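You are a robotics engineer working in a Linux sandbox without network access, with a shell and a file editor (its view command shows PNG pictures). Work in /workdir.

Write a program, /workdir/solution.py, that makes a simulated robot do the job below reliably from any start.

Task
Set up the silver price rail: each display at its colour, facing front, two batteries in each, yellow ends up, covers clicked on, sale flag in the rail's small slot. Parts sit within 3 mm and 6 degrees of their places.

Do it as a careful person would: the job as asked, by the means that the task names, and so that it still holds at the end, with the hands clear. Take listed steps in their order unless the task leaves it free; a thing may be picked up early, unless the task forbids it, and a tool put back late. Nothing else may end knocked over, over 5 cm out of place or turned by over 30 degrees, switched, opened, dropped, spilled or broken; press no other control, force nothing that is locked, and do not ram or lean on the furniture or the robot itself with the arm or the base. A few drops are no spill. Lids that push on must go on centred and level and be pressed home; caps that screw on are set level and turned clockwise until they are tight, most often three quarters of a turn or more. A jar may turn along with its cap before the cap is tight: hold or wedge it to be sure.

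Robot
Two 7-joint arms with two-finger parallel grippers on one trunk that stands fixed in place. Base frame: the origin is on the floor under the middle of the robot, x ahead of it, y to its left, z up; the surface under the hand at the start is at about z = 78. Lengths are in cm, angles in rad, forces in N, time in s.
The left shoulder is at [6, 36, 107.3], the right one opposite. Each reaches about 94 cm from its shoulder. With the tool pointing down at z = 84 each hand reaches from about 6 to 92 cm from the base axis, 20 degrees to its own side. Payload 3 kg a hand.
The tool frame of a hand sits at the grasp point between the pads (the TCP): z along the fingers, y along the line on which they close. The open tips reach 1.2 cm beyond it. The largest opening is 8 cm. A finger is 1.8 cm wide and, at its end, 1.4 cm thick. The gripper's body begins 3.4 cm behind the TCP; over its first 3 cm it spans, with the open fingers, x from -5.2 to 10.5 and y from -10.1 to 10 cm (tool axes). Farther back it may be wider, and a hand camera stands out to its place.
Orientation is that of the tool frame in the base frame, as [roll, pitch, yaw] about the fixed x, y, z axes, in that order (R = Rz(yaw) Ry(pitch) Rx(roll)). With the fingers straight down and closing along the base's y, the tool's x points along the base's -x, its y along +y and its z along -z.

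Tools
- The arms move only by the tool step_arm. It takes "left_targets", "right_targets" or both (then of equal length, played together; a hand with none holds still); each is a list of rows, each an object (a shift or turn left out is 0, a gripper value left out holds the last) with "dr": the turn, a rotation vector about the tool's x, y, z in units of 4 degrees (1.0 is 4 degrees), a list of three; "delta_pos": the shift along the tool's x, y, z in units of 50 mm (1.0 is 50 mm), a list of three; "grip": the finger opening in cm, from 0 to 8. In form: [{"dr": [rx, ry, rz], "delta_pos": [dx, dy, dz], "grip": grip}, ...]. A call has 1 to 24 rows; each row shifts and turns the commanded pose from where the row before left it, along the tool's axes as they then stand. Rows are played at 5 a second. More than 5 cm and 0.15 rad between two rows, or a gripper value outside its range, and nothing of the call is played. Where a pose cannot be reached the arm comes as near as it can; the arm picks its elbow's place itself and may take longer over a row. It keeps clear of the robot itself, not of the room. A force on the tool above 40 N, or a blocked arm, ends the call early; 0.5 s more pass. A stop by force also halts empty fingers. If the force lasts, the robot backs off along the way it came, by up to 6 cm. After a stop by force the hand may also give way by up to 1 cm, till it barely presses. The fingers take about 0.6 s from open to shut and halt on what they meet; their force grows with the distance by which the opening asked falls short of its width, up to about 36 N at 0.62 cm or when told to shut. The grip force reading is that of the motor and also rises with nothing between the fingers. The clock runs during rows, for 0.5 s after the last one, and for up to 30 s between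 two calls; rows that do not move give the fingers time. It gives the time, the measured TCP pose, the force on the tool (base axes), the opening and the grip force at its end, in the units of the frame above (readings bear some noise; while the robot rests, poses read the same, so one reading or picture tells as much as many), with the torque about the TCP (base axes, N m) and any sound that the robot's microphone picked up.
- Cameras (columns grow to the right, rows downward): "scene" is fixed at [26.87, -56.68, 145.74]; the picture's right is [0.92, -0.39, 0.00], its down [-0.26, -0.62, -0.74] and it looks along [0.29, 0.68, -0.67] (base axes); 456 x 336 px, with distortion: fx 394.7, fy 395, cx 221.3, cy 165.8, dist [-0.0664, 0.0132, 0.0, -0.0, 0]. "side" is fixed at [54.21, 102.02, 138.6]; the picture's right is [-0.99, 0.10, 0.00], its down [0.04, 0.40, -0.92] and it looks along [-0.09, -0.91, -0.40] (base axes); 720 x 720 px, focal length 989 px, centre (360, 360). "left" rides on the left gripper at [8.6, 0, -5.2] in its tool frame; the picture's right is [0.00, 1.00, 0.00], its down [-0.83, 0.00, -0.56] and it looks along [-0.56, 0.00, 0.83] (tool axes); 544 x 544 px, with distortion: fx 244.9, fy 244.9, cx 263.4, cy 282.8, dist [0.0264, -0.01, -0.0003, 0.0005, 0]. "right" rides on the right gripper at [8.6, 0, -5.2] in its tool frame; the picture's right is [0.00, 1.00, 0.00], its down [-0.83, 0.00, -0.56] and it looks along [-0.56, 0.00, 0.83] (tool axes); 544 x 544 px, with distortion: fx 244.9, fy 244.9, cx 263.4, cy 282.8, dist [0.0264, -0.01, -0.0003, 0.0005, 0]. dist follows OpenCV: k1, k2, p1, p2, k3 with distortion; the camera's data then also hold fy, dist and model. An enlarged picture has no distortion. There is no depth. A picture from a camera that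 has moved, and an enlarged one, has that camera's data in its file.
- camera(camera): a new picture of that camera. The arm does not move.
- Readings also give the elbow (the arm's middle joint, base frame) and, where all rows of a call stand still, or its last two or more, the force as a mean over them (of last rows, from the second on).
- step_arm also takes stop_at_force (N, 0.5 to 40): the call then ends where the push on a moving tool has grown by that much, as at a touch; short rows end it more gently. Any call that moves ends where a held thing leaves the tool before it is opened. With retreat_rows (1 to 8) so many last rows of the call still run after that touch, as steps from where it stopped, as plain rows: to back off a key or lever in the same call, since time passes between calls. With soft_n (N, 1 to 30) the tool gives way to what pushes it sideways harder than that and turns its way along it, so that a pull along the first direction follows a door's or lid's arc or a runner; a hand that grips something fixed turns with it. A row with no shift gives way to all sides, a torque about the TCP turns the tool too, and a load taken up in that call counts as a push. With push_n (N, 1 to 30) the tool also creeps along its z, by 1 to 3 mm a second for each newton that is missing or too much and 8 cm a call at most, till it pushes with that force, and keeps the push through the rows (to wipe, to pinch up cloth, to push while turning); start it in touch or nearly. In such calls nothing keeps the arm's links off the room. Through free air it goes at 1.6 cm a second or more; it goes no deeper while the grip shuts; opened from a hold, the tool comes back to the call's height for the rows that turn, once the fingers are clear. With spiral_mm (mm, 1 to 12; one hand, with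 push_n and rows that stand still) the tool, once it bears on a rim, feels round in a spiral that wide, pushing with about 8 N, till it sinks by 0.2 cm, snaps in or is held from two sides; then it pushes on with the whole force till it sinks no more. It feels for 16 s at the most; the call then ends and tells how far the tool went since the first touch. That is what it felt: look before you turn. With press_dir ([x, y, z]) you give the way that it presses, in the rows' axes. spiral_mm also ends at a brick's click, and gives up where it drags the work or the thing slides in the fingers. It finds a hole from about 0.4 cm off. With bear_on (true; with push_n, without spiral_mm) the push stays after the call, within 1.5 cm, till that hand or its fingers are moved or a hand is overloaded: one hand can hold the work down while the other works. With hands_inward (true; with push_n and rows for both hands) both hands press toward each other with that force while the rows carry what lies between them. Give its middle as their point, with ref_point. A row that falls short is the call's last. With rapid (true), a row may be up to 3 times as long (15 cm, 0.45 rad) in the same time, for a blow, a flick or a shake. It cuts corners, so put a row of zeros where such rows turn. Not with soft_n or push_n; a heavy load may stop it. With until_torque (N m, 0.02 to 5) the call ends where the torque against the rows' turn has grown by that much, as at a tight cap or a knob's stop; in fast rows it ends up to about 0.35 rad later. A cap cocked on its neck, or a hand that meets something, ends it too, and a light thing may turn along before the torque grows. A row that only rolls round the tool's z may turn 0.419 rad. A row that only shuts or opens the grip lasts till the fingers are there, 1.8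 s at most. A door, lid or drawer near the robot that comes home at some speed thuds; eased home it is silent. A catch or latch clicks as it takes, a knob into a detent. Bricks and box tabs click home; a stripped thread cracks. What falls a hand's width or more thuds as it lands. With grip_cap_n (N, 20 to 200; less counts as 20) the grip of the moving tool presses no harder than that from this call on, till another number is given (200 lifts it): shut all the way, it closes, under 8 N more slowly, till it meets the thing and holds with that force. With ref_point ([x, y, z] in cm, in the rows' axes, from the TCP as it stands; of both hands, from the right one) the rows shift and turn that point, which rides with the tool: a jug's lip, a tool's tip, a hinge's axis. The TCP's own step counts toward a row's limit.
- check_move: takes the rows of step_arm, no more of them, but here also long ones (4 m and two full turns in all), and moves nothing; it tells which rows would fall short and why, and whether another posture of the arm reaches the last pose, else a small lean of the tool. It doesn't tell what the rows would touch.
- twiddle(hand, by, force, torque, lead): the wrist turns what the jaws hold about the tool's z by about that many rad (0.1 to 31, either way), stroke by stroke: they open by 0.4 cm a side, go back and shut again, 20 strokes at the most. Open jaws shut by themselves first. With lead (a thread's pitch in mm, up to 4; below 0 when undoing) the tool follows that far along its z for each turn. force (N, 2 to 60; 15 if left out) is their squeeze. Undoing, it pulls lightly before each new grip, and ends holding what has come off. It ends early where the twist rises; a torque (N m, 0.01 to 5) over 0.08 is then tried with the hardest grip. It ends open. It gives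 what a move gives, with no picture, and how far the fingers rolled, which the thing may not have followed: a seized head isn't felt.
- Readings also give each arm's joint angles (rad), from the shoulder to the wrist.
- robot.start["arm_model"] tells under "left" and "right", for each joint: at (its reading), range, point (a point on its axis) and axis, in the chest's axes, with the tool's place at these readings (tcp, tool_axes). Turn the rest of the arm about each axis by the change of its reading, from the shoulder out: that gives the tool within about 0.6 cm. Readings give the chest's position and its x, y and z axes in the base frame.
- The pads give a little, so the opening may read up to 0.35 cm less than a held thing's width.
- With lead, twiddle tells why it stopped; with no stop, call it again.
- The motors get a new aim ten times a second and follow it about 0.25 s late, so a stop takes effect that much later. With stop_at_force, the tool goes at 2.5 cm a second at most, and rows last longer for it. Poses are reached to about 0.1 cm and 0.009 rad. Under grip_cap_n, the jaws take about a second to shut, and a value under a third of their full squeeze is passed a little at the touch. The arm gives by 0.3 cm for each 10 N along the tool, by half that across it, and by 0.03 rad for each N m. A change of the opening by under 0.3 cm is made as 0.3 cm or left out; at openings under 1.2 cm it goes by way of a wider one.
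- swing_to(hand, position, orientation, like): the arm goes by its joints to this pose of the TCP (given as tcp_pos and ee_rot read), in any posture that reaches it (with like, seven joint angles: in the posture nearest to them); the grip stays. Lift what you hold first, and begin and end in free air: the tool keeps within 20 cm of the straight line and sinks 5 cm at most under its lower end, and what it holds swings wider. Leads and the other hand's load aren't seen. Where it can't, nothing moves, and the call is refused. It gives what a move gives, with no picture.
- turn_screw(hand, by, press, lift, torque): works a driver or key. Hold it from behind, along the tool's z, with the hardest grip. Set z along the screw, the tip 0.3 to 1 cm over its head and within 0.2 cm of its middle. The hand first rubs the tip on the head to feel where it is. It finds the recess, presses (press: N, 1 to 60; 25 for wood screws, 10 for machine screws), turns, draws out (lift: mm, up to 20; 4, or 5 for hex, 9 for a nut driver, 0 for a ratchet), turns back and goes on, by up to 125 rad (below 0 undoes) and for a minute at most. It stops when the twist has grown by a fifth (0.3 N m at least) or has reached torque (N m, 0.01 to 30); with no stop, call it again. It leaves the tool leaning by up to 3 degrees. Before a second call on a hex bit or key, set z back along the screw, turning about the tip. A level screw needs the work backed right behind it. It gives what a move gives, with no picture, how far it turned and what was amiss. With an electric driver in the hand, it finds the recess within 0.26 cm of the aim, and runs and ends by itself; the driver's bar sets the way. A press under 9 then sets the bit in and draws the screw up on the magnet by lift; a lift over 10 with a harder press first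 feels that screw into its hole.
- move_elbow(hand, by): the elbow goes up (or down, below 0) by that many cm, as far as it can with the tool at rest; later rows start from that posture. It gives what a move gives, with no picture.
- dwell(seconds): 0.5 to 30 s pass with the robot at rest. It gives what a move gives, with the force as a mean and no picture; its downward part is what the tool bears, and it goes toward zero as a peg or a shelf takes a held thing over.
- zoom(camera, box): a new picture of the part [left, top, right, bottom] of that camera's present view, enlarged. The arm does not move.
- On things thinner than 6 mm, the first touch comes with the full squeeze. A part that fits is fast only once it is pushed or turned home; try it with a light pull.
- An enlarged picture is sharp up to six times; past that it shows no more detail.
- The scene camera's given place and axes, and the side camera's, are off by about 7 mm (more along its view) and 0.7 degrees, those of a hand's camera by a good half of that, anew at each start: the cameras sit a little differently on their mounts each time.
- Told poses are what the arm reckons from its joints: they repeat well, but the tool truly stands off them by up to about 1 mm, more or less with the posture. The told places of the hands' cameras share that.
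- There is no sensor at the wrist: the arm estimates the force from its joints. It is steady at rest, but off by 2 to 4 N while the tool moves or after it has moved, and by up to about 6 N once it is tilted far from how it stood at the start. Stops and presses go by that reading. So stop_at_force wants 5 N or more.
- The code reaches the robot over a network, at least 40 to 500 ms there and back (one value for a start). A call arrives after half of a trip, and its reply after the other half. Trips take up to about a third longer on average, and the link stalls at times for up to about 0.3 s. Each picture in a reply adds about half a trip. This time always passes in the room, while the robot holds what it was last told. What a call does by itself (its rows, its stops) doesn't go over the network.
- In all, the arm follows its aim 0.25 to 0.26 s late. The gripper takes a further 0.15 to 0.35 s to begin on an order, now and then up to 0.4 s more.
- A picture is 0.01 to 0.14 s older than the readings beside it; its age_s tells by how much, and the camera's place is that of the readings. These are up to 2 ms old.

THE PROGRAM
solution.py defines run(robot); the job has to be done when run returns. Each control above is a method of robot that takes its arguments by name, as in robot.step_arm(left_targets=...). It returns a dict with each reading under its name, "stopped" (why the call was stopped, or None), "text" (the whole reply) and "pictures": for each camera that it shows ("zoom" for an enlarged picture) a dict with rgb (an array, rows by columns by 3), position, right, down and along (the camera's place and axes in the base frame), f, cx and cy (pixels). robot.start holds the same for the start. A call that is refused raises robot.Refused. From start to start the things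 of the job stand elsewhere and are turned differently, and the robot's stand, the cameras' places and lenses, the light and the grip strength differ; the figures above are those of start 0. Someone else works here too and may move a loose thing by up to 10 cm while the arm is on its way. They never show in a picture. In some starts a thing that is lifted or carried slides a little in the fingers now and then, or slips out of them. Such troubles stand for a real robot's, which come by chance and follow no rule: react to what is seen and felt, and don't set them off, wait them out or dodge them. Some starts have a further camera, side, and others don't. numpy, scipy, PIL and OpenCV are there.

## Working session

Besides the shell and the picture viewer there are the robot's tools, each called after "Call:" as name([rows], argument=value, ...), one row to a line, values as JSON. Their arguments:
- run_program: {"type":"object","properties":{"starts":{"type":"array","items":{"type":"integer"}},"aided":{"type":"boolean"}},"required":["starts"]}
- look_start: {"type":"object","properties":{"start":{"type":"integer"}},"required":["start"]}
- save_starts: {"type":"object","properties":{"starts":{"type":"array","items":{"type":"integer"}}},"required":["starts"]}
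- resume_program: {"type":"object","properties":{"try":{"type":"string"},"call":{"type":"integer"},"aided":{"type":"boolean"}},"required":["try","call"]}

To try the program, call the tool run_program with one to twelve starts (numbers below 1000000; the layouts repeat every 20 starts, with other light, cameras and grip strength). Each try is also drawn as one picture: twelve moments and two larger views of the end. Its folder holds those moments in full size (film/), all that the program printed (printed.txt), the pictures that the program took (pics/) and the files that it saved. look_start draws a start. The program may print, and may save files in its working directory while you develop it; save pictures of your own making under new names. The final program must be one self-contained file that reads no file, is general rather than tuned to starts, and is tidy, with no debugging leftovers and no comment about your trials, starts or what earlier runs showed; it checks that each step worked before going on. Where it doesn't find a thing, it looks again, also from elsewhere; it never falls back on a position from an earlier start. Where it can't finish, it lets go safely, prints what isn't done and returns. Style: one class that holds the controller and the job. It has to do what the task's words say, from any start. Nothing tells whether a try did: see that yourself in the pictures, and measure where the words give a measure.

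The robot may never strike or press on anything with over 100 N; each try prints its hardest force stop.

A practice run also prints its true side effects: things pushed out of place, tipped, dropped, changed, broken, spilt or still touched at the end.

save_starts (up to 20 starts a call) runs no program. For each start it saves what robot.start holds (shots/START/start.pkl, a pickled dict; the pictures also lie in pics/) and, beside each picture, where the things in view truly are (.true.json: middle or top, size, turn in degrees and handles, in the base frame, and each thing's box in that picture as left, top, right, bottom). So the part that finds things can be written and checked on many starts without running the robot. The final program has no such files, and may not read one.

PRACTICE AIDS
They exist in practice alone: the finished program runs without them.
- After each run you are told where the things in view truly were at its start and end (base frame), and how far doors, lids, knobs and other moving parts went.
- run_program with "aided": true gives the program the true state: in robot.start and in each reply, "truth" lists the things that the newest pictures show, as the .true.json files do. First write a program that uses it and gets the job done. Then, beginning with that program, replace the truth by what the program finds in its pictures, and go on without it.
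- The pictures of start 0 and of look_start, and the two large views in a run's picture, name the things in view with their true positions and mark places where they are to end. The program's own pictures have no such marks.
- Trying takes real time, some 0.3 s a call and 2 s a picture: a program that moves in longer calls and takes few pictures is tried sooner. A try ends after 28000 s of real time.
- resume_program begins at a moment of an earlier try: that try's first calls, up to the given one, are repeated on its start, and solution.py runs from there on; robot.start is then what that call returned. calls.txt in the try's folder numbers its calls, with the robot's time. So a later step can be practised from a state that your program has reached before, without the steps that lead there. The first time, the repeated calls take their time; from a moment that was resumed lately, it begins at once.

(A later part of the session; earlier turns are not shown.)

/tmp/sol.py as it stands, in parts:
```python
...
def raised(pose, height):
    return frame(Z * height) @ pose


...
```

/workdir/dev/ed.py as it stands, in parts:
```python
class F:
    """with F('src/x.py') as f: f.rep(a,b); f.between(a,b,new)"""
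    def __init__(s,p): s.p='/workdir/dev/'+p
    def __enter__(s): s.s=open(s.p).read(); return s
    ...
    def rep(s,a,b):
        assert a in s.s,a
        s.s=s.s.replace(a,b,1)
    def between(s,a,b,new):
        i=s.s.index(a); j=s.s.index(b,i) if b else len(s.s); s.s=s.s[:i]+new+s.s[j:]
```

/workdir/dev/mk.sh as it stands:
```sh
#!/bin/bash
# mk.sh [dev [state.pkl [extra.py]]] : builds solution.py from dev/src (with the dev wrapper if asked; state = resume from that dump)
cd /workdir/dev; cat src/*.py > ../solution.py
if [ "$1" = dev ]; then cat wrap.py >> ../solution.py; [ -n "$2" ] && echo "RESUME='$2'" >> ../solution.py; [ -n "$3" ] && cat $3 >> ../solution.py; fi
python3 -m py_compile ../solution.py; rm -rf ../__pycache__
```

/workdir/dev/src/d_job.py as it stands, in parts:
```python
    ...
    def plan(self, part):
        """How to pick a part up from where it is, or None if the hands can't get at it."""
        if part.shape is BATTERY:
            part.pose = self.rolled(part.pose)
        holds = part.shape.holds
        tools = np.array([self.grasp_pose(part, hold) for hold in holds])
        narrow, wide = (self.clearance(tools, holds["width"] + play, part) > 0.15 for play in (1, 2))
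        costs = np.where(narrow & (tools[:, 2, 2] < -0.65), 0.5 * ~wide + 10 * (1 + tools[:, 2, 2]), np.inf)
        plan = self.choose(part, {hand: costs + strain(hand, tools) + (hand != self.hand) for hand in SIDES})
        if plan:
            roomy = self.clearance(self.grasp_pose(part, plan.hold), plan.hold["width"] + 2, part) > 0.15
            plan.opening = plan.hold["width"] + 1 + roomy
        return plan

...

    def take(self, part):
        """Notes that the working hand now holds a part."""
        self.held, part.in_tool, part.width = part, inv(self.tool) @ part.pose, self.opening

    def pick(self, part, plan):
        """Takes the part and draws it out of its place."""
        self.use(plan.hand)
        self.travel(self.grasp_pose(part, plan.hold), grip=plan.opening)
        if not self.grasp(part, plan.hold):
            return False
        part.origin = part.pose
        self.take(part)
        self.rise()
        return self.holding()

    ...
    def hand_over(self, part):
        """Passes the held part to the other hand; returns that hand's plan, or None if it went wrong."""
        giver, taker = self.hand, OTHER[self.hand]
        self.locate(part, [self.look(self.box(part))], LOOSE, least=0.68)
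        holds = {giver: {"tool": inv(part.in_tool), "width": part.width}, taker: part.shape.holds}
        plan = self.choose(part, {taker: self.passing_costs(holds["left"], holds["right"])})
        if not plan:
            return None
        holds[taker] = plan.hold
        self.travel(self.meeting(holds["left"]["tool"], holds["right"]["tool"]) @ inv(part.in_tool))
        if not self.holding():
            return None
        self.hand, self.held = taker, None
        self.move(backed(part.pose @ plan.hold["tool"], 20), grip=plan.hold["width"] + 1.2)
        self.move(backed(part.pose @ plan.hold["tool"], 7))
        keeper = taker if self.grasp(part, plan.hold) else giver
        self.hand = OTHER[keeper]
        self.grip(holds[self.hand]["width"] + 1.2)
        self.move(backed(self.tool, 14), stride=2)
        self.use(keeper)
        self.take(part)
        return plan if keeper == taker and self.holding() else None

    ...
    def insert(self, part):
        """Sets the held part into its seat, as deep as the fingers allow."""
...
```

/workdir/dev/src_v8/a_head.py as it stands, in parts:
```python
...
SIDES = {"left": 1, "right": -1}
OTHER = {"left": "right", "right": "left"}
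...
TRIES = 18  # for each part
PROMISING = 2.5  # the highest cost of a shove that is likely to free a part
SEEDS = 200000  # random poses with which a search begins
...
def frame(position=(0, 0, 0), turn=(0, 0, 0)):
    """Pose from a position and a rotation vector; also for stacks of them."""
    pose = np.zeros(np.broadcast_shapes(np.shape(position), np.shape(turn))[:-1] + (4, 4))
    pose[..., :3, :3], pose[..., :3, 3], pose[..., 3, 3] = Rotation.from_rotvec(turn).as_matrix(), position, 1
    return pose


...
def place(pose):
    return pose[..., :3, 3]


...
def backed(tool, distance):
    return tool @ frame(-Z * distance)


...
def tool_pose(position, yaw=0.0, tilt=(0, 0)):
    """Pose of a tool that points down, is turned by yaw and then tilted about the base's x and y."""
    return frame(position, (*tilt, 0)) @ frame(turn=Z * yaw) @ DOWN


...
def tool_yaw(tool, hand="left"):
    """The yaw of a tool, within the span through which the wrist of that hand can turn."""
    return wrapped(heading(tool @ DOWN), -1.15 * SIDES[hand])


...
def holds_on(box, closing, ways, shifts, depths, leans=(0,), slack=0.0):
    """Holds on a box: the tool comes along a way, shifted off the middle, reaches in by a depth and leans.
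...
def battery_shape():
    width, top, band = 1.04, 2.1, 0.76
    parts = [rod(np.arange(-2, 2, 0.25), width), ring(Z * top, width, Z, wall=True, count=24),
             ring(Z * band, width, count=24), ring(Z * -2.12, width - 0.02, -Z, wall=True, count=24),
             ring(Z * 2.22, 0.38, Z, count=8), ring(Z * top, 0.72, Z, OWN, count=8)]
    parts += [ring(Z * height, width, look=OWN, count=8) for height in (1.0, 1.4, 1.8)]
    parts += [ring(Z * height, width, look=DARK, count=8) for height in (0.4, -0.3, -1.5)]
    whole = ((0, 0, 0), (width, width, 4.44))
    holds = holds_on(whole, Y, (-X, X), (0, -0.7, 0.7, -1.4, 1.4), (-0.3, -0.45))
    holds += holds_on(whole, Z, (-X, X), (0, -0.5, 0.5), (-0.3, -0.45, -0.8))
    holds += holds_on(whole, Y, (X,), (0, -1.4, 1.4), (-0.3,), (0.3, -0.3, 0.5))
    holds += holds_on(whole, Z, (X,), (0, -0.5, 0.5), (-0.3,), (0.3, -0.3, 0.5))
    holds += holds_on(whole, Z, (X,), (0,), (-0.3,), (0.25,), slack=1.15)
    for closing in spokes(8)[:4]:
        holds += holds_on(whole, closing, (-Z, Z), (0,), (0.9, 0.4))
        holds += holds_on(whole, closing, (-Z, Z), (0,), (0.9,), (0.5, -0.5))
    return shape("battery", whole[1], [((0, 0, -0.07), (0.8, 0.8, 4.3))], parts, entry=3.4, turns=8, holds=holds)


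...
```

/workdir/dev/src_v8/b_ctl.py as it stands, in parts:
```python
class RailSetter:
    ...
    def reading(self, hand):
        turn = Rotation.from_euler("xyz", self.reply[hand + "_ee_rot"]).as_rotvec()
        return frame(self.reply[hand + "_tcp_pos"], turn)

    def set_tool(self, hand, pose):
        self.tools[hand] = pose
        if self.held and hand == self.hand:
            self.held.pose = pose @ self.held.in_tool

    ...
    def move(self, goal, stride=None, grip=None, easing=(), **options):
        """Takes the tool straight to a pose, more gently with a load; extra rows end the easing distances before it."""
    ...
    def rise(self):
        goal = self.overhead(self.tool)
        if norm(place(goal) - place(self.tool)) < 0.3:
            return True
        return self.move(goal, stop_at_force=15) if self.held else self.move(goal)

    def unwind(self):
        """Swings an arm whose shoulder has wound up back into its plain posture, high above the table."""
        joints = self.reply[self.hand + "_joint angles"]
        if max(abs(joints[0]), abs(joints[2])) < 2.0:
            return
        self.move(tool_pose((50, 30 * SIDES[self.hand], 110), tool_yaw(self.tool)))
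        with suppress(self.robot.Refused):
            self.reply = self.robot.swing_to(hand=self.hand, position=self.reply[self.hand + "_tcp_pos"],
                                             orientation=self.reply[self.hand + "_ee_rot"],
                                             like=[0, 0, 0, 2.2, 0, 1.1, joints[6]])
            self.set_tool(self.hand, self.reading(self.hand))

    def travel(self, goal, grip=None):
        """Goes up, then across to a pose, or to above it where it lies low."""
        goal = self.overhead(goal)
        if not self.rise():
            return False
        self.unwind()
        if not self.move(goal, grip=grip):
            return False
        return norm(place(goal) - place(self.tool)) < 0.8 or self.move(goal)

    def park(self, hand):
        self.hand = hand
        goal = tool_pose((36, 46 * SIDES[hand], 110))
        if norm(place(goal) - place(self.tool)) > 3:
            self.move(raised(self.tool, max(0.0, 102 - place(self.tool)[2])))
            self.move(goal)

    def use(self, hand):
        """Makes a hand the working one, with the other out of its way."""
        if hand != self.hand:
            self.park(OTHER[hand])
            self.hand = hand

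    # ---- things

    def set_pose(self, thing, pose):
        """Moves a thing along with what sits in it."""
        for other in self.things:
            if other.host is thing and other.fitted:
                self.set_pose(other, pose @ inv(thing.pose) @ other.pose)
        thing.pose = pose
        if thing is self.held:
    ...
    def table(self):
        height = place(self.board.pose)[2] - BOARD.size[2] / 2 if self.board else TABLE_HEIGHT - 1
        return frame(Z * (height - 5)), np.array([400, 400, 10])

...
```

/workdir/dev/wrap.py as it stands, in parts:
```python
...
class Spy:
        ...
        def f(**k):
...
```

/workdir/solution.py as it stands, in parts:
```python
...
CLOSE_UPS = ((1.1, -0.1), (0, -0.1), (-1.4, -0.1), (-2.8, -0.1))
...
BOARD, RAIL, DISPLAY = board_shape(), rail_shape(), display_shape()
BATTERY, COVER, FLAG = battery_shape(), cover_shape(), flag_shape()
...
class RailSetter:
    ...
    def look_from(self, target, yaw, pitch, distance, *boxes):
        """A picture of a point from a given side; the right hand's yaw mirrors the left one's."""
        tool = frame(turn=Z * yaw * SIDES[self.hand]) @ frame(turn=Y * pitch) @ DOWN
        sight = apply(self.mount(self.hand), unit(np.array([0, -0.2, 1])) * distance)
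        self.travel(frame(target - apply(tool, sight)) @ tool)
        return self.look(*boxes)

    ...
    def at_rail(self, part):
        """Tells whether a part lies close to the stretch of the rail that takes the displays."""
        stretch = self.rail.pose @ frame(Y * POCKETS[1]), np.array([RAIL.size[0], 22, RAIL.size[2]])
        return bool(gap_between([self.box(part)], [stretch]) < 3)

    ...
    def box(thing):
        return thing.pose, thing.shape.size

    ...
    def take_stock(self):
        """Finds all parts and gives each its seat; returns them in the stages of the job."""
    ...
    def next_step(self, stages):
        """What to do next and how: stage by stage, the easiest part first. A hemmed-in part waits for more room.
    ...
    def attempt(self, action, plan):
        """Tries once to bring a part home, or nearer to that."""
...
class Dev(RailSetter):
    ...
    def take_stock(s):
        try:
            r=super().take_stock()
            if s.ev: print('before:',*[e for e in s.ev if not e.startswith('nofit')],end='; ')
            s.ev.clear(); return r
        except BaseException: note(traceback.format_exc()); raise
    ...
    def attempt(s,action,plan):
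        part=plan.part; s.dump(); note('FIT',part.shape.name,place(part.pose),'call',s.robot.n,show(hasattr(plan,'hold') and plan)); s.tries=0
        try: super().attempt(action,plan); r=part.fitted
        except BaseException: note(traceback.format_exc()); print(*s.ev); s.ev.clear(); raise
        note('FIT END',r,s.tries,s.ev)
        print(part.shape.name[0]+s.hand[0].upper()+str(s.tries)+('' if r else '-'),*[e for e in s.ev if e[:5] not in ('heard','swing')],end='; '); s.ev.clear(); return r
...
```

```bash
cd /workdir/dev; cat > /tmp/e.py <<'E'
import sys; sys.path.insert(0,'/workdir/dev')
from ed import F
with F('src/a_head.py') as f:
    f.rep("""slack=1.15)
""","""slack=1.15)
    holds += holds_on(whole, Y, (-Z, Z), (0,), (0.9, 0.4), (0.25, -0.25))
""")
    f.rep("""PROMISING = ""","""CLUTTER = 12.0  # from so far behind the rail on, the table may hold tall things
PROMISING = """)
with F('src/b_ctl.py') as f:
    f.between("    def unwind(self):","    def travel(",'''    def wound_up(self):
        joints = self.reply[self.hand + "_joint angles"]
        return max(abs(joints[0]), abs(joints[2])) > 2.0

    def unwind(self):
        """Swings the arm back into its plain posture, high above the table."""
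        self.move(tool_pose((50, 30 * SIDES[self.hand], 110), tool_yaw(self.tool)))
        with suppress(self.robot.Refused):
            self.reply = self.robot.swing_to(hand=self.hand, position=self.reply[self.hand + "_tcp_pos"],
                                             orientation=self.reply[self.hand + "_ee_rot"],
                                             like=[0, 0, 0, 2.2, 0, 1.1, self.reply[self.hand + "_joint angles"][6]])
            self.set_tool(self.hand, self.reading(self.hand))

''')
    f.rep("""        self.unwind()
        if not self.move(goal, grip=grip):""","""        if self.wound_up():
            self.unwind()
        if not self.move(goal, grip=grip):""")
    f.between("    def park(self, hand):","    # ---- things",'''    def park(self, hand):
        """Takes a hand out of the way, first aside if its path is blocked; tells whether it got there."""
        self.hand = hand
        goal = tool_pose((36, 46 * SIDES[hand], 110))
        for aside in (0, 8, 8):
            if norm(place(goal) - place(self.tool)) > 3:
                self.move(frame((0, aside * SIDES[hand], max(0.0, 102 - place(self.tool)[2]))) @ self.tool)
                self.move(goal)
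        return norm(place(goal) - place(self.tool)) <= 3

    def use(self, hand):
        """Makes a hand the working one, with the other out of its way."""
        if hand != self.hand:
            parked, self.hand = self.park(OTHER[hand]), hand
            if not parked:
                raise RuntimeError(f"the {OTHER[hand]} arm could not be moved out of the way")

''')
with F('src/d_job.py') as f:
    f.rep("""        costs = np.where(narrow & (tools[:, 2, 2] < -0.65), 0.5""","""        in_front = place(inv(self.rail.pose) @ backed(tools, 30))[:, 0] < CLUTTER
        costs = np.where(narrow & in_front & (tools[:, 2, 2] < -0.65), 0.5""")
    f.rep('''    def take(self, part):
        """Notes that the working hand now holds a part."""
        self.held, part.in_tool, part.width = part, inv(self.tool) @ part.pose, self.opening''','''    def take(self, part, hold):
        """Notes that the working hand now holds a part."""
        self.held, part.in_tool, part.width = part, inv(self.tool) @ part.pose, hold["width"]''')
    f.rep("""        self.take(part)
        self.rise()""","""        self.take(part, plan.hold)
        self.rise()""")
    f.rep("""        self.use(keeper)
        self.take(part)""","""        self.use(keeper)
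        self.take(part, holds[keeper])""")
E
python3 /tmp/e.py; diff -r src_v8 src; awk 'length>120{print FILENAME": "FNR}' src/*.py; grep -n "\.width\b" src/*.py
```

```text
diff -r src_v8/a_head.py src/a_head.py
52a53
> CLUTTER = 12.0  # from so far behind the rail on, the table may hold tall things
305a307
>     holds += holds_on(whole, Y, (-Z, Z), (0,), (0.9, 0.4), (0.25, -0.25))
diff -r src_v8/b_ctl.py src/b_ctl.py
83,84c83
<     def unwind(self):
<         """Swings an arm whose shoulder has wound up back into its plain posture, high above the table."""
---
>     def wound_up(self):
86,87c85,88
<         if max(abs(joints[0]), abs(joints[2])) < 2.0:
<             return
---
>         return max(abs(joints[0]), abs(joints[2])) > 2.0
> 
>     def unwind(self):
>         """Swings the arm back into its plain posture, high above the table."""
92c93
<                                              like=[0, 0, 0, 2.2, 0, 1.1, joints[6]])
---
>                                              like=[0, 0, 0, 2.2, 0, 1.1, self.reply[self.hand + "_joint angles"][6]])
100c101,102
<         self.unwind()
---
>         if self.wound_up():
>             self.unwind()
105a108
>         """Takes a hand out of the way, first aside if its path is blocked; tells whether it got there."""
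108,110c111,115
<         if norm(place(goal) - place(self.tool)) > 3:
<             self.move(raised(self.tool, max(0.0, 102 - place(self.tool)[2])))
<             self.move(goal)
---
>         for aside in (0, 8, 8):
>             if norm(place(goal) - place(self.tool)) > 3:
>                 self.move(frame((0, aside * SIDES[hand], max(0.0, 102 - place(self.tool)[2]))) @ self.tool)
>                 self.move(goal)
>         return norm(place(goal) - place(self.tool)) <= 3
115,116c120,122
<             self.park(OTHER[hand])
<             self.hand = hand
---
>             parked, self.hand = self.park(OTHER[hand]), hand
>             if not parked:
>                 raise RuntimeError(f"the {OTHER[hand]} arm could not be moved out of the way")
diff -r src_v8/d_job.py src/d_job.py
187c187,188
<         costs = np.where(narrow & (tools[:, 2, 2] < -0.65), 0.5 * ~wide + 10 * (1 + tools[:, 2, 2]), np.inf)
---
>         in_front = place(inv(self.rail.pose) @ backed(tools, 30))[:, 0] < CLUTTER
>         costs = np.where(narrow & in_front & (tools[:, 2, 2] < -0.65), 0.5 * ~wide + 10 * (1 + tools[:, 2, 2]), np.inf)
299c300
<     def take(self, part):
---
>     def take(self, part, hold):
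301c302
<         self.held, part.in_tool, part.width = part, inv(self.tool) @ part.pose, self.opening
---
>         self.held, part.in_tool, part.width = part, inv(self.tool) @ part.pose, hold["width"]
310c311
<         self.take(part)
---
>         self.take(part, plan.hold)
348c349
<         self.take(part)
---
>         self.take(part, holds[keeper])
src/d_job.py:115:        free = self.clearance(frame(np.outer(lifts, Z)) @ tool, part.width + 1, part) > 0.15
src/d_job.py:275:        if self.held and self.opening < 0.55 * self.held.width:
src/d_job.py:302:        self.held, part.in_tool, part.width = part, inv(self.tool) @ part.pose, hold["width"]
src/d_job.py:333:        holds = {giver: {"tool": inv(part.in_tool), "width": part.width}, taker: part.shape.holds}
src/d_job.py:446:        self.grip(part.width + 1.0)
```

```bash
cd /workdir/dev; cat > /tmp/e.py <<'E'
import sys; sys.path.insert(0,'/workdir/dev')
from ed import F
with F('src/b_ctl.py') as f:
    f.between("    def wound_up(self):","    def travel(",'''    def unwind(self, spot):
        """Swings an arm whose shoulder has wound up back into its plain posture, at a spot in free air."""
        joints = self.reply[self.hand + "_joint angles"]
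        if max(abs(joints[0]), abs(joints[2])) < 2.0:
            return
        self.move(tool_pose(spot, tool_yaw(self.tool)))
        with suppress(self.robot.Refused):
            self.reply = self.robot.swing_to(hand=self.hand, position=self.reply[self.hand + "_tcp_pos"],
                                             orientation=self.reply[self.hand + "_ee_rot"],
                                             like=[0, 0, 0, 2.2, 0, 1.1, joints[6]])
            self.set_tool(self.hand, self.reading(self.hand))

''')
    f.rep("""        if self.wound_up():
            self.unwind()
""","""        self.unwind((50, 30 * SIDES[self.hand], 110))
""")
    f.between("        for aside in (0, 8, 8):","    def use(",'''        for aside in (0, 8, 8):
            if norm(place(goal) - place(self.tool)) > 3:
                self.move(frame((0, aside * SIDES[hand], max(0.0, 102 - place(self.tool)[2]))) @ self.tool)
                self.move(goal)
            if norm(place(goal) - place(self.tool)) <= 3:
                self.unwind(place(goal))
                return True
        return False

''')
E
python3 /tmp/e.py; sed -n 80,130p src/b_ctl.py
./mk.sh dev /workdir/runs/062_start85/state_608.pkl; grep -n "^ *60[5-9]\b\|^ *610\b" ../runs/062_start85/calls.txt | cut -c1-160
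```

```text
            return True
        return self.move(goal, stop_at_force=15) if self.held else self.move(goal)

    def unwind(self, spot):
        """Swings an arm whose shoulder has wound up back into its plain posture, at a spot in free air."""
        joints = self.reply[self.hand + "_joint angles"]
        if max(abs(joints[0]), abs(joints[2])) < 2.0:
            return
        self.move(tool_pose(spot, tool_yaw(self.tool)))
        with suppress(self.robot.Refused):
            self.reply = self.robot.swing_to(hand=self.hand, position=self.reply[self.hand + "_tcp_pos"],
                                             orientation=self.reply[self.hand + "_ee_rot"],
                                             like=[0, 0, 0, 2.2, 0, 1.1, joints[6]])
            self.set_tool(self.hand, self.reading(self.hand))

    def travel(self, goal, grip=None):
        """Goes up, then across to a pose, or to above it where it lies low."""
        goal = self.overhead(goal)
        if not self.rise():
            return False
        self.unwind((50, 30 * SIDES[self.hand], 110))
        if not self.move(goal, grip=grip):
            return False
        return norm(place(goal) - place(self.tool)) < 0.8 or self.move(goal)

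    def park(self, hand):
        """Takes a hand out of the way, first aside if its path is blocked; tells whether it got there."""
        self.hand = hand
        goal = tool_pose((36, 46 * SIDES[hand], 110))
        for aside in (0, 8, 8):
            if norm(place(goal) - place(self.tool)) > 3:
                self.move(frame((0, aside * SIDES[hand], max(0.0, 102 - place(self.tool)[2]))) @ self.tool)
                self.move(goal)
            if norm(place(goal) - place(self.tool)) <= 3:
                self.unwind(place(goal))
                return True
        return False

    def use(self, hand):
        """Makes a hand the working one, with the other out of its way."""
        if hand != self.hand:
            parked, self.hand = self.park(OTHER[hand]), hand
            if not parked:
                raise RuntimeError(f"the {OTHER[hand]} arm could not be moved out of the way")

    # ---- things

    def set_pose(self, thing, pose):
        """Moves a thing along with what sits in it."""
        for other in self.things:
            if other.host is thing and other.fitted:
605:605 1473.4 s step_arm
606:606 1473.9 s zoom
607:607 1477.4 s step_arm
608:608 1477.7 s zoom
609:609 1490.2 s step_arm
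610:610 1495.9 s step_arm
```

Call:
resume_program(try="062_start85", call=608, aided=true)

```text
start 85: the program ran to its end; ended at 1702 s after 116 calls; force stops 1, the hardest at 40 N; side effects: none; picture: runs/063_start85/film.png
truly, at the start (base frame, cm): price display middle [48.5, 19.1, 82.0], turned -90.0 degrees; battery middle [48.0, -1.0, 81.9], turned -90.0 degrees; battery middle [48.0, -5.5, 81.9], turned -90.0 degrees; price display middle [48.5, 7.7, 82.0], turned -90.0 degrees; battery middle [48.0, -10.0, 81.9], turned -90.0 degrees; battery middle [43.0, -1.0, 81.9], turned -90.0 degrees; price display middle [48.5, 30.5, 82.0], turned -90.0 degrees; battery middle [43.0, -5.5, 81.9], turned -90.0 degrees; battery middle [43.0, -10.0, 81.9], turned -90.0 degrees; sale flag middle [56.8, -8.5, 83.6], turned -90.0 degrees; battery cover middle [42.5, 19.1, 80.4], turned -90.0 degrees; battery cover middle [42.5, 7.7, 80.4], turned -90.0 degrees; battery cover middle [42.5, 30.5, 80.4], turned -90.0 degrees; spray bottle trigger middle [84.8, 17.1, 100.5], turned to -0.0 degrees (shut 0.0, open 20.0); crumpled paper middle [68.1, 9.5, 79.6]; delivery note middle [69.4, -5.0, 78.0], turned -95.0 degrees
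truly, at the end (base frame, cm): price display middle [57.7, 28.5, 84.4], turned -91.0 degrees; battery middle [57.6, 26.5, 86.6], turned 1.0 degrees; battery middle [57.5, 16.6, 86.6], turned 12.0 degrees; price display middle [57.6, 18.5, 84.4], turned -90.0 degrees; battery middle [57.4, 6.6, 86.6], turned 123.0 degrees; battery middle [57.7, 30.5, 86.6], turned -45.0 degrees; price display middle [57.4, 8.6, 84.4], turned -91.0 degrees; battery middle [57.6, 20.5, 86.6], turned 123.0 degrees; battery middle [57.4, 10.6, 86.6], turned 123.0 degrees; sale flag middle [57.3, 1.0, 85.8], turned -91.0 degrees; battery cover middle [57.6, 18.5, 88.2], turned -90.0 degrees; battery cover middle [57.4, 8.6, 88.2], turned -90.0 degrees; battery cover middle [57.7, 28.5, 88.2], turned -91.0 degrees
truly, parts that move: spray bottle trigger turns from 0 (shut) to 20 (open) degrees: -0 at the start, -0 to -0 on the way, -0 at the end; right bench drawer slides from 0 (shut) to 380 (open) mm: 0 at the start, 0 to 0 on the way, 0 at the end
bL1 nofit bat M1 0.30 pass@7 ok nofit bat M6 0.40 pass@20 ok; bL1; cL1; sL1; The price rail is set up.
real 533 cpu 27 pics 36
```

```bash
cd /workdir; grep -n "force on\|blocked\|call .*swing" runs/063_start85/log.txt | cut -c1-220; sed -n 1,45p runs/063_start85/log.txt | cut -c1-200
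```

```text
121:  step 100 l 9 [56.19, -8.47, 88.37] F [-2.7, 1.7, -0.9] w 5.18 q [ 0.4  0.6  0.4  1.7 -0.3  0.9  0.9] ft hand): the force on the tool changed by as much 
FIT battery [54.25 18.05 81.5 ] call 0 l passes 2 at [-0.3   0.    2.01] way [ 0.25  0.   -0.97] cl [ 0. -1.  0.] c 2.2
  step 1 l 5 [51.71, 17.96, 91.83] F [0.2, 1.0, 0.0] w 2.99 q [-0.1  0.   0.5  2.6 -0.4  0.3 -2.5]  
   M0 battery  [2] r 0.83 moved [-0.02 -0.08 -0.03 -0.29 -0.13 -0.05] err [-0.07 -0.03 -0.14  0.    0.47  0.  ] 
  step 3 l 2 [53.45, 17.93, 85.52] F [0.1, -0.2, -0.1] w 2.99 q [-0.1  0.3  0.4  2.5 -0.8  0.2 -2.2]  
   M1 battery  [4] r 0.30 FAIL 
   M2 battery  [2, 4] r 0.57 moved [-0.   -0.01 -0.02 -0.19 -0.13 -0.11] err [-0.07 -0.03 -0.16  0.    0.62  0.  ] 
  step 5 l 8 [53.97, 17.95, 83.49] F [-1.6, 1.2, 0.0] w 2.99 q [-0.1  0.3  0.3  2.4 -0.9  0.2 -2.1]  
  step 6 l 1 [53.97, 17.96, 83.48] F [-1.7, 1.2, -0.2] w 0.94 q [-0.1  0.3  0.3  2.4 -0.9  0.2 -2.1]  
  step 7 l 8 [50.92, 17.9, 94.66] F [1.6, 0.5, -2.4] w 0.94 q [-0.2 -0.1  0.6  2.6 -0.2  0.4 -2.6]  
   M3 battery HELD [8] r 0.90 moved [ 0.03 -0.05  0.05  0.39  0.24  0.09] err [ 0.01  0.02 -0.16  0.    0.4   0.  ] [-0.23  0.04  2.  ]
NEXT r passes 1 at [-1.04  0.   -1.75] way [0.96 0.   0.3 ] cl [0. 1. 0.] c 2.3
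  step 9 l 15 [50.26, 13.17, 104.62] F [0.2, 1.7, -0.4] w 0.94 q [-0.1 -0.2  0.3  2.4  1.1  1.  -2. ]  
  step 10 r 15 [50.16, -4.97, 117.25] F [0.7, -1.5, 0.6] w 2.2 q [ 0.6 -0.2 -0.1  2.2  0.9  0.9 -1.6]  
  step 11 r 4 [50.22, 4.43, 108.32] F [1.1, -2.4, -0.4] w 2.2 q [ 0.7 -0.  -0.1  2.2  1.1  0.7 -1.7]  
   M4 battery  [12] r 0.84 moved [ 0.02  0.09  0.1  -1.43  0.24 -0.33] err [ 0.03 -0.04 -0.1   0.   62.1  61.  ] 
  step 13 r 2 [50.32, 8.58, 104.61] F [0.5, 0.2, -2.6] w 2.2 q [ 0.7  0.1 -0.   2.1  1.1  0.6 -1.7]  
   M5 battery  [14] r 0.76 moved [-0.02  0.01 -0.05  0.24 -0.03  0.21] err [ 0.01 -0.03 -0.16  0.   61.85 61.  ] 
  step 15 r 6 [50.3, 9.64, 103.56] F [0.0, -0.1, -1.0] w 2.2 q [ 0.7  0.2  0.   2.1  1.1  0.6 -1.7]  
  step 16 r 1 [50.28, 9.63, 103.57] F [0.1, -1.1, -0.4] w 0.86 q [ 0.7  0.2  0.   2.1  1.1  0.6 -1.7]  
  step 17 l 1 [50.26, 13.17, 104.7] F [0.8, 0.1, 0.3] w 2.23 q [-0.1 -0.2  0.3  2.4  1.1  1.  -2. ]  
  step 18 l 8 [50.23, 23.31, 114.39] F [0.4, 0.9, -2.4] w 2.23 q [-0.2 -0.3  0.2  2.3  0.9  1.3 -1.9]  
  step 19 l 1 [50.23, 23.28, 114.34] F [0.3, 0.7, -2.2] w 2.23 q [-0.2 -0.3  0.2  2.3  0.9  1.3 -1.9]  
  step 20 l 15 [35.93, 45.99, 109.97] F [-0.8, 1.4, -1.8] w 2.23 q [-0.8 -0.8  0.4  2.7  0.3  1.3 -0.6]  
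   M6 battery HELD [21] r 0.40 FAIL 
NEXT l passes 0 at [0.   0.   1.32] way [ 0.  0. -1.] cl [1. 0. 0.] c 0.0
  step 22 r 3 [50.21, 9.43, 103.24] F [0.0, -1.5, -2.0] w 0.9 q [ 0.7  0.1  0.1  2.2  1.6  0.5 -2.3]  
  step 23 l 9 [47.07, 28.63, 115.46] F [-0.1, 1.3, 0.4] w 2.23 q [-0.5 -0.5  0.2  2.5  1.1  1.4 -0.7]  
  step 24 l 4 [49.01, 18.29, 108.18] F [-0.5, 1.7, 0.2] w 2.23 q [-0.3 -0.4  0.4  2.5  1.3  1.1 -0.8]  
   M7 battery  [25] r 0.92 moved [-0.07  0.08  0.09  0.84 -0.04 -0.16] err [ 0.03 -0.05 -0.11  0.   54.42 55.  ] 
  step 26 l 2 [49.53, 14.71, 105.82] F [-0.5, 0.2, 0.0] w 2.23 q [-0.3 -0.3  0.5  2.5  1.4  1.  -0.8]  
   M8 battery  [27] r 0.90 moved [-0.04 -0.01 -0.    0.13  0.58 -0.88] err [-0.02 -0.05 -0.11  0.   54.2  55.  ] 
  step 28 l 9 [49.9, 12.56, 104.27] F [-1.1, 1.1, 0.7] w 2.23 q [-0.3 -0.2  0.6  2.5  1.4  1.  -0.8]  
  step 29 l 1 [49.9, 12.56, 104.29] F [-0.8, 0.6, 1.0] w 1.04 q [-0.3 -0.2  0.6  2.5  1.4  1.  -0.8]  
  step 30 r 1 [50.2, 9.47, 103.22] F [2.4, -1.7, 0.5] w 2.27 q [ 0.7  0.1  0.1  2.2  1.6  0.5 -2.3]  
  step 31 r 7 [48.21, -1.62, 111.31] F [0.6, -0.6, -1.2] w 2.27 q [ 0.6 -0.2 -0.   2.4  1.3  0.7 -2.1]  
  step 32 r 1 [48.21, -1.61, 111.3] F [0.6, -1.2, -1.2] w 2.27 q [ 0.6 -0.2 -0.   2.4  1.3  0.7 -2.1]  
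  step 33 r 17 [35.86, -45.97, 110.03] F [-0.7, 0.0, -0.4] w 2.27 q [-0.4 -0.8  0.1  2.7  0.   1.2 -0.4]  
  step 34 l 15 [57.85, 29.39, 93.89] F [0.0, -0.1, -2.2] w 1.04 q [-0.4  0.1  0.5  2.3 -0.1  0.7  0.2]  
   M9 battery HELD [35] r 0.89 moved [ 0.   -0.01  0.03 -0.12 -1.23  0.01] err [-0.04 -0.   -0.15  0.    1.32  1.  ] [-0.    0.03  1.33]
   M10 display  [35] r 0.85 moved [-0.04 -0.01 -0.04 -0.02  0.1   0.05] err [-0.05 -0.02 -0.14 -0.15  0.15  0.  ] 
  step 36 l 2 [57.68, 26.43, 93.99] F [0.6, 1.4, -2.0] w 1.04 q [-0.4  0.2  0.6  2.3 -0.1  0.8  0.3]  
  step 37 l 1 [57.69, 26.45, 93.16] F [-0.5, 0.9, -1.1] w 1.04 q [-0.4  0.2  0.6  2.3 -0.1  0.7  0.3]  
  step 38 l 5 [57.68, 26.47, 92.51] F [-0.5, 1.4, -1.3] w 1.04 q [-0.4  0.2  0.6  2.3 -0.1  0.7  0.3]  
   M11 battery HELD [39] r 0.88 moved [ 0.01  0.   -0.01 -0.07 -0.21  0.  ] err [-0.03  0.03 -0.1   0.    0.32  0.  ] [0.01 0.04 1.32]
   M12 display  [35, 39] r 0.84 moved [-0.01  0.02  0.02  0.03  0.06 -0.02] err [-0.06  0.   -0.12 -0.17  0.22  0.  ] 
```

View /workdir/runs/063_start85/film.png

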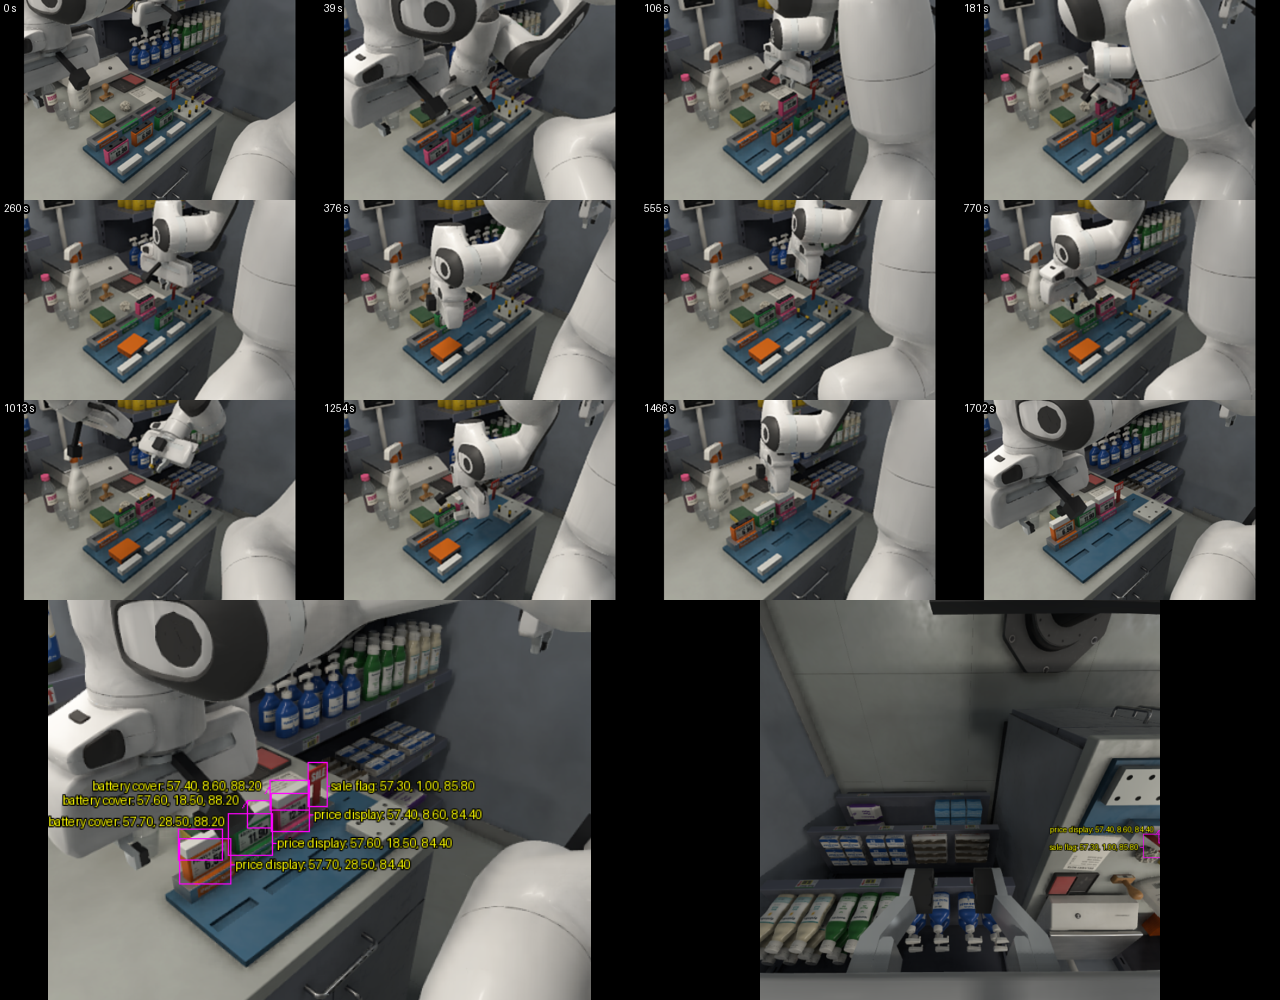

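```bash
cd /workdir/dev; cat > hp.py <<'E'
def work(s):
    s.take_stock(); s.hand='right'
    s.use('left'); print('right parked at',place(s.tools['right']),s.ev); s.ev.clear()
    part=[t for t in s.things if t.shape is BATTERY and not t.fitted and s.at_rail(t)][0]
    for yaw,pitch in CLOSE_UPS: s.look_from(place(part.pose),yaw,pitch,19,s.box(part))
    s.use('right'); print('left parked at',place(s.tools['left']),s.reply['left_joint angles'],s.ev); s.ev.clear()
    while any(map(loose,s.things)): s.attempt(*s.next_step(stages(s)))
    print([s.park(h) for h in SIDES])
def stages(s): return [[t for t in s.things if t.shape is x] for x in (DISPLAY,BATTERY,COVER,FLAG)]
Dev.work=work
E
./mk.sh dev /workdir/runs/062_start85/state_822.pkl hp.py; tail -15 ../solution.py | head -3
```

```text
        s.work()
    finally:
        print(*s.ev,'real %.0f cpu %.0f pics %d'%(time.time()-t,time.process_time(),len(s.V)))
```

Call:
resume_program(try="062_start85", call=832, aided=true)

```text
start 85: the program crashed; ended at 2112 s after 6 calls; force stops 0; side effects: none; picture: runs/064_start85/film.png
truly, at the start (base frame, cm): price display middle [48.5, 19.1, 82.0], turned -90.0 degrees; battery middle [48.0, -1.0, 81.9], turned -90.0 degrees; battery middle [48.0, -5.5, 81.9], turned -90.0 degrees; price display middle [48.5, 7.7, 82.0], turned -90.0 degrees; battery middle [48.0, -10.0, 81.9], turned -90.0 degrees; battery middle [43.0, -1.0, 81.9], turned -90.0 degrees; price display middle [48.5, 30.5, 82.0], turned -90.0 degrees; battery middle [43.0, -5.5, 81.9], turned -90.0 degrees; battery middle [43.0, -10.0, 81.9], turned -90.0 degrees; sale flag middle [56.8, -8.5, 83.6], turned -90.0 degrees; battery cover middle [42.5, 19.1, 80.4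], turned -90.0 degrees; battery cover middle [42.5, 7.7, 80.4], turned -90.0 degrees; battery cover middle [42.5, 30.5, 80.4], turned -90.0 degrees; spray bottle trigger middle [84.8, 17.1, 100.5], turned to -0.0 degrees (shut 0.0, open 20.0); crumpled paper middle [68.1, 9.5, 79.6]; delivery note middle [69.4, -5.0, 78.0], turned -95.0 degrees
truly, at the end (base frame, cm): price display middle [57.7, 28.5, 84.4], turned -90.0 degrees; battery middle [54.3, 18.0, 81.6], turned -90.0 degrees; price display middle [57.6, 18.5, 84.4], turned -90.0 degrees; battery middle [57.7, 30.5, 86.6], turned -44.0 degrees; price display middle [57.5, 8.5, 84.4], turned -90.0 degrees; sale flag middle [57.5, 1.0, 85.8], turned -91.0 degrees; battery cover middle [57.6, 18.5, 88.2], turned -90.0 degrees; battery cover middle [57.5, 8.5, 88.2], turned -90.0 degrees; battery cover middle [42.5, 30.5, 80.4], turned -90.0 degrees; price rail middle [57.6, 16.0, 80.9], turned -90.0 degrees; parts board middle [50.3, 11.5, 79.6], turned -90.0 degrees; sponge middle [69.0, 20.5, 79.6]; crumpled paper middle [68.1, 9.5, 79.6]; right bench drawer middle [54.7, 17.6, 63.7], slid to 0.0 (shut 0.0, open 38.0); sample cup middle [74.0, 30.5, 80.9], turned -90.0 degrees; delivery note middle [69.4, -5.0, 78.0], turned -95.0 degrees
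truly, parts that move: spray bottle trigger turns from 0 (shut) to 20 (open) degrees: -0 at the start, -0 to -0 on the way, -0 at the end; right bench drawer slides from 0 (shut) to 380 (open) mm: 0 at the start, 0 to 0 on the way, 0 at the end
LIMIT@1 (row 2: the arm would meet the other arm LIMIT@2 (row 1: the arm would meet the other arm LIMIT@3 (row 1: the arm would meet the other arm LIMIT@4 (row 1: the arm would meet the other arm LIMIT@5 (row 1: the arm would meet the other arm LIMIT@6 (row 1: the arm would meet the other arm real 8 cpu 1 pics 0
Traceback (most recent call last):
  File "solution.py", line 1535, in run
    s.work()
    ~~~~~~^^
  File "solution.py", line 1542, in work
    s.use('left'); print('right parked at',place(s.tools['right']),s.ev); s.ev.clear()
    ~~~~~^^^^^^^^
  File "solution.py", line 504, in use
    raise RuntimeError(f"the {OTHER[hand]} arm could not be moved out of the way")
RuntimeError: the right arm could not be moved out of the way
```

```bash
cd /workdir/dev; cat > hp2.py <<'E'
def work(s):
    s.take_stock(); s.hand='right'
    def st(tag): r=s.reply; print(tag,*[f"{h} {r[h+'_tcp_pos']} el {r[h+'_elbow']} q {np.round(r[h+'_joint angles'],1)} fl {place(backed(s.tools[h],20.7)).round(0)}" for h in SIDES],s.ev,sep='\n   '); s.ev.clear()
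    st('start')
    s.move(raised(s.tool,8)); st('up')
    s.move(frame((0,-8,0))@s.tool); st('aside')
    s.move(raised(s.tool,5)); st('up')
    print(s.park('right')); st('park')
Dev.work=work
E
./mk.sh dev /workdir/runs/062_start85/state_822.pkl hp2.py
```

```text
(no output)
```

Call:
resume_program(try="062_start85", call=832, aided=true)

```text
start 85: the program ran to its end; ended at 2124 s after 7 calls; force stops 0; side effects: none; picture: runs/065_start85/film.png
truly, at the start (base frame, cm): price display middle [48.5, 19.1, 82.0], turned -90.0 degrees; battery middle [48.0, -1.0, 81.9], turned -90.0 degrees; battery middle [48.0, -5.5, 81.9], turned -90.0 degrees; price display middle [48.5, 7.7, 82.0], turned -90.0 degrees; battery middle [48.0, -10.0, 81.9], turned -90.0 degrees; battery middle [43.0, -1.0, 81.9], turned -90.0 degrees; price display middle [48.5, 30.5, 82.0], turned -90.0 degrees; battery middle [43.0, -5.5, 81.9], turned -90.0 degrees; battery middle [43.0, -10.0, 81.9], turned -90.0 degrees; sale flag middle [56.8, -8.5, 83.6], turned -90.0 degrees; battery cover middle [42.5, 19.1, 80.4], turned -90.0 degrees; battery cover middle [42.5, 7.7, 80.4], turned -90.0 degrees; battery cover middle [42.5, 30.5, 80.4], turned -90.0 degrees; spray bottle trigger middle [84.8, 17.1, 100.5], turned to -0.0 degrees (shut 0.0, open 20.0); crumpled paper middle [68.1, 9.5, 79.6]; delivery note middle [69.4, -5.0, 78.0], turned -95.0 degrees
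truly, at the end (base frame, cm): price display middle [57.7, 28.5, 84.4], turned -90.0 degrees; battery middle [54.3, 18.0, 81.6], turned -90.0 degrees; price display middle [57.6, 18.5, 84.4], turned -90.0 degrees; battery middle [57.7, 30.5, 86.6], turned -44.0 degrees; price display middle [57.5, 8.5, 84.4], turned -90.0 degrees; sale flag middle [57.5, 1.0, 85.8], turned -91.0 degrees; battery cover middle [57.6, 18.5, 88.2], turned -90.0 degrees; battery cover middle [57.5, 8.5, 88.2], turned -90.0 degrees; battery cover middle [42.5, 30.5, 80.4], turned -90.0 degrees
truly, parts that move: spray bottle trigger turns from 0 (shut) to 20 (open) degrees: -0 at the start, -0 to -0 on the way, -0 at the end; right bench drawer slides from 0 (shut) to 380 (open) mm: 0 at the start, 0 to 0 on the way, 0 at the end
start
   left [36.06, 46.0, 109.97] el [14.79, 6.0, 116.62] q [-1.7 -1.4  0.9  2.6  0.9  1.8 -1.2] fl [ 36.  46. 131.]
   right [45.22, 18.55, 93.8] el [26.01, -23.6, 130.01] q [ 0.3  0.6  0.8  1.8 -1.1  0.9  1.7] fl [ 36.  19. 112.]
   []
up
   left [36.05, 46.01, 109.97] el [14.82, 5.9, 116.6] q [-1.7 -1.4  0.9  2.6  0.9  1.8 -1.2] fl [ 36.  46. 131.]
   right [45.17, 18.64, 96.33] el [25.18, -24.11, 130.91] q [ 0.3  0.6  0.9  1.8 -1.1  1.   1.7] fl [ 36.  19. 115.]
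   ['LIMIT@1 (row 2: the arm would meet the other arm']
aside
   left [36.06, 46.01, 109.96] el [14.8, 6.0, 116.58] q [-1.7 -1.4  0.9  2.6  0.9  1.8 -1.2] fl [ 36.  46. 131.]
   right [45.18, 10.62, 96.38] el [21.71, -28.59, 134.9] q [ 0.   0.4  0.9  2.1 -1.   0.8  1.6] fl [ 36.  11. 115.]
   []
up
   left [36.05, 46.01, 109.97] el [14.81, 5.91, 116.6] q [-1.7 -1.4  0.9  2.6  0.9  1.8 -1.2] fl [ 36.  46. 131.]
   right [45.12, 10.62, 101.39] el [31.5, -36.1, 127.7] q [-0.3  0.9  1.6  2.  -1.4  1.3  1.7] fl [ 36.  11. 120.]
   []
True
park
   left [36.06, 46.01, 109.97] el [14.81, 6.01, 116.6] q [-1.7 -1.4  0.9  2.6  0.9  1.8 -1.2] fl [ 36.  46. 131.]
   right [35.9, -45.98, 109.95] el [-10.7, -35.0, 135.3] q [-0.1 -0.8 -0.2  2.7 -0.1  1.2 -0.2] fl [ 36. -46. 131.]
   ['LIMIT@4 (row 1: the arm would meet the other arm', 'swing_to@7']
real 22 cpu 1 pics 0
```

```bash
cd /workdir/dev; cat > /tmp/e.py <<'E'
import sys; sys.path.insert(0,'/workdir/dev')
from ed import F
with F('src/b_ctl.py') as f:
    f.rep('''    def unwind(self, spot):
        """Swings an arm whose shoulder has wound up back into its plain posture, at a spot in free air."""''','''    def unwind(self, spot, limit):
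        """Swings an arm whose shoulder has wound up past a limit back into its plain posture, at a spot in free air."""''')
    f.rep("abs(joints[2])) < 2.0:","abs(joints[2])) < limit:")
    f.rep("self.unwind((50, 30 * SIDES[self.hand], 110))","self.unwind((50, 30 * SIDES[self.hand], 110), 2.0)")
    f.between('        """Takes a hand out of the way, first',"    def use(",'''        """Takes an arm out of the way, stepping aside where its path is blocked; tells whether it got there."""
        self.hand = hand
        goal = tool_pose((36, 46 * SIDES[hand], 110))
        for _ in range(3):
            if norm(place(goal) - place(self.tool)) > 3:
                self.move(raised(self.tool, max(0.0, 102 - place(self.tool)[2])))
                self.move(goal)
            if norm(place(goal) - place(self.tool)) <= 3:
                self.unwind(place(goal), 1.2)
                return True
            self.move(frame(Y * 8 * SIDES[hand]) @ self.tool)
        return False

''')
E
python3 /tmp/e.py; awk 'length>120{print FILENAME": "FNR}' src/*.py; ./mk.sh dev /workdir/runs/062_start85/state_822.pkl hp.py
```

```text
(no output)
```

Call:
resume_program(try="062_start85", call=832, aided=true)

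```text
start 85: the program ran to its end; ended at 2296 s after 91 calls; force stops 0; side effects: none; picture: runs/066_start85/film.png
truly, at the start (base frame, cm): price display middle [48.5, 19.1, 82.0], turned -90.0 degrees; battery middle [48.0, -1.0, 81.9], turned -90.0 degrees; battery middle [48.0, -5.5, 81.9], turned -90.0 degrees; price display middle [48.5, 7.7, 82.0], turned -90.0 degrees; battery middle [48.0, -10.0, 81.9], turned -90.0 degrees; battery middle [43.0, -1.0, 81.9], turned -90.0 degrees; price display middle [48.5, 30.5, 82.0], turned -90.0 degrees; battery middle [43.0, -5.5, 81.9], turned -90.0 degrees; battery middle [43.0, -10.0, 81.9], turned -90.0 degrees; sale flag middle [56.8, -8.5, 83.6], turned -90.0 degrees; battery cover middle [42.5, 19.1, 80.4], turned -90.0 degrees; battery cover middle [42.5, 7.7, 80.4], turned -90.0 degrees; battery cover middle [42.5, 30.5, 80.4], turned -90.0 degrees; spray bottle trigger middle [84.8, 17.1, 100.5], turned to -0.0 degrees (shut 0.0, open 20.0); crumpled paper middle [68.1, 9.5, 79.6]; delivery note middle [69.4, -5.0, 78.0], turned -95.0 degrees
truly, at the end (base frame, cm): price display middle [57.7, 28.5, 84.4], turned -90.0 degrees; battery middle [57.7, 26.5, 86.6], turned 2.0 degrees; price display middle [57.6, 18.5, 84.4], turned -90.0 degrees; battery middle [57.7, 30.5, 86.6], turned -44.0 degrees; price display middle [57.5, 8.5, 84.4], turned -90.0 degrees; sale flag middle [57.5, 1.0, 85.8], turned -91.0 degrees; battery cover middle [57.6, 18.5, 88.2], turned -90.0 degrees; battery cover middle [57.5, 8.5, 88.2], turned -90.0 degrees; battery cover middle [57.7, 28.5, 88.2], turned -90.0 degrees
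truly, parts that move: spray bottle trigger turns from 0 (shut) to 20 (open) degrees: -0 at the start, -0 to -0 on the way, -0 at the end; right bench drawer slides from 0 (shut) to 380 (open) mm: 0 at the start, 0 to 0 on the way, 0 at the end
right parked at [ 35.95 -45.97 110.02] ['LIMIT@1 (row 2: the arm would meet the other arm', 'LIMIT@2 (row 1: the arm would meet the other arm', 'swing_to@7']
left parked at [ 36.04  46.01 109.98] [-0.59, -0.787, 0.225, 2.676, 0.175, 1.251, -0.49] ['swing_to@19']
bL1 nofit bat M1 0.30 pass@27 ok nofit bat M6 0.46 pass@40 ok; cL1; [True, True]
real 354 cpu 15 pics 24
```

```bash
cd /workdir/dev; rm -rf src_v9; cp -r src src_v9; ./mk.sh; cp ../solution.py solution_v9_clean.py; python3 -m pyflakes ../solution.py 2>&1 | head; cat chk.py | head -30; tail -5 ../solution.py; grep -n "open(\|pickle\|truth" ../solution.py; wc -l ../solution.py
```

```text
python3.13: No module named pyflakes
from vis import *
from scipy.optimize import least_squares
P=load('../runs/005_start0')
E=np.vstack([rect(60.65,-6.5,82.4,.9,8,3),rect(62.5,-6.5,82.4,2.28,8.48),rect(62.5,-14,82.4,.46,2.07,2,6)])
c=np.array([-0.1668,-0.0371,-0.3963,-0.0006,-0.005,0.0027])
for p in P:
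    d=np.zeros(3)
    for rad in(.12,.08,.05):
        m,n,ok,sc=measure(p,E-np.r_[d,0,0,0],c,rad)
        d=least_squares(lambda d:((proj(p,E[ok,:3]-d,c)-m[ok])*n[ok]).sum(1)*sc[ok],d,loss='cauchy',f_scale=.01).x
    st=p['st']; A=axes(p); Rm=np.array([[0,1,0],[-.8271,0,-.562],[-.562,0,.8271]]); R=A.T@Rm
    print(st['right_tcp_pos'],'cam->tcp',np.round(p['position']-R@[8.6,0,-5.2],3),'camerr',np.round(d,3),np.round(Rot.from_matrix(R).as_euler('xyz'),4),st['right_ee_rot'],st['right_ft_force'])
            self.park(hand)


def run(robot):
    RailSetter(robot).work()
1443 ../solution.py
```

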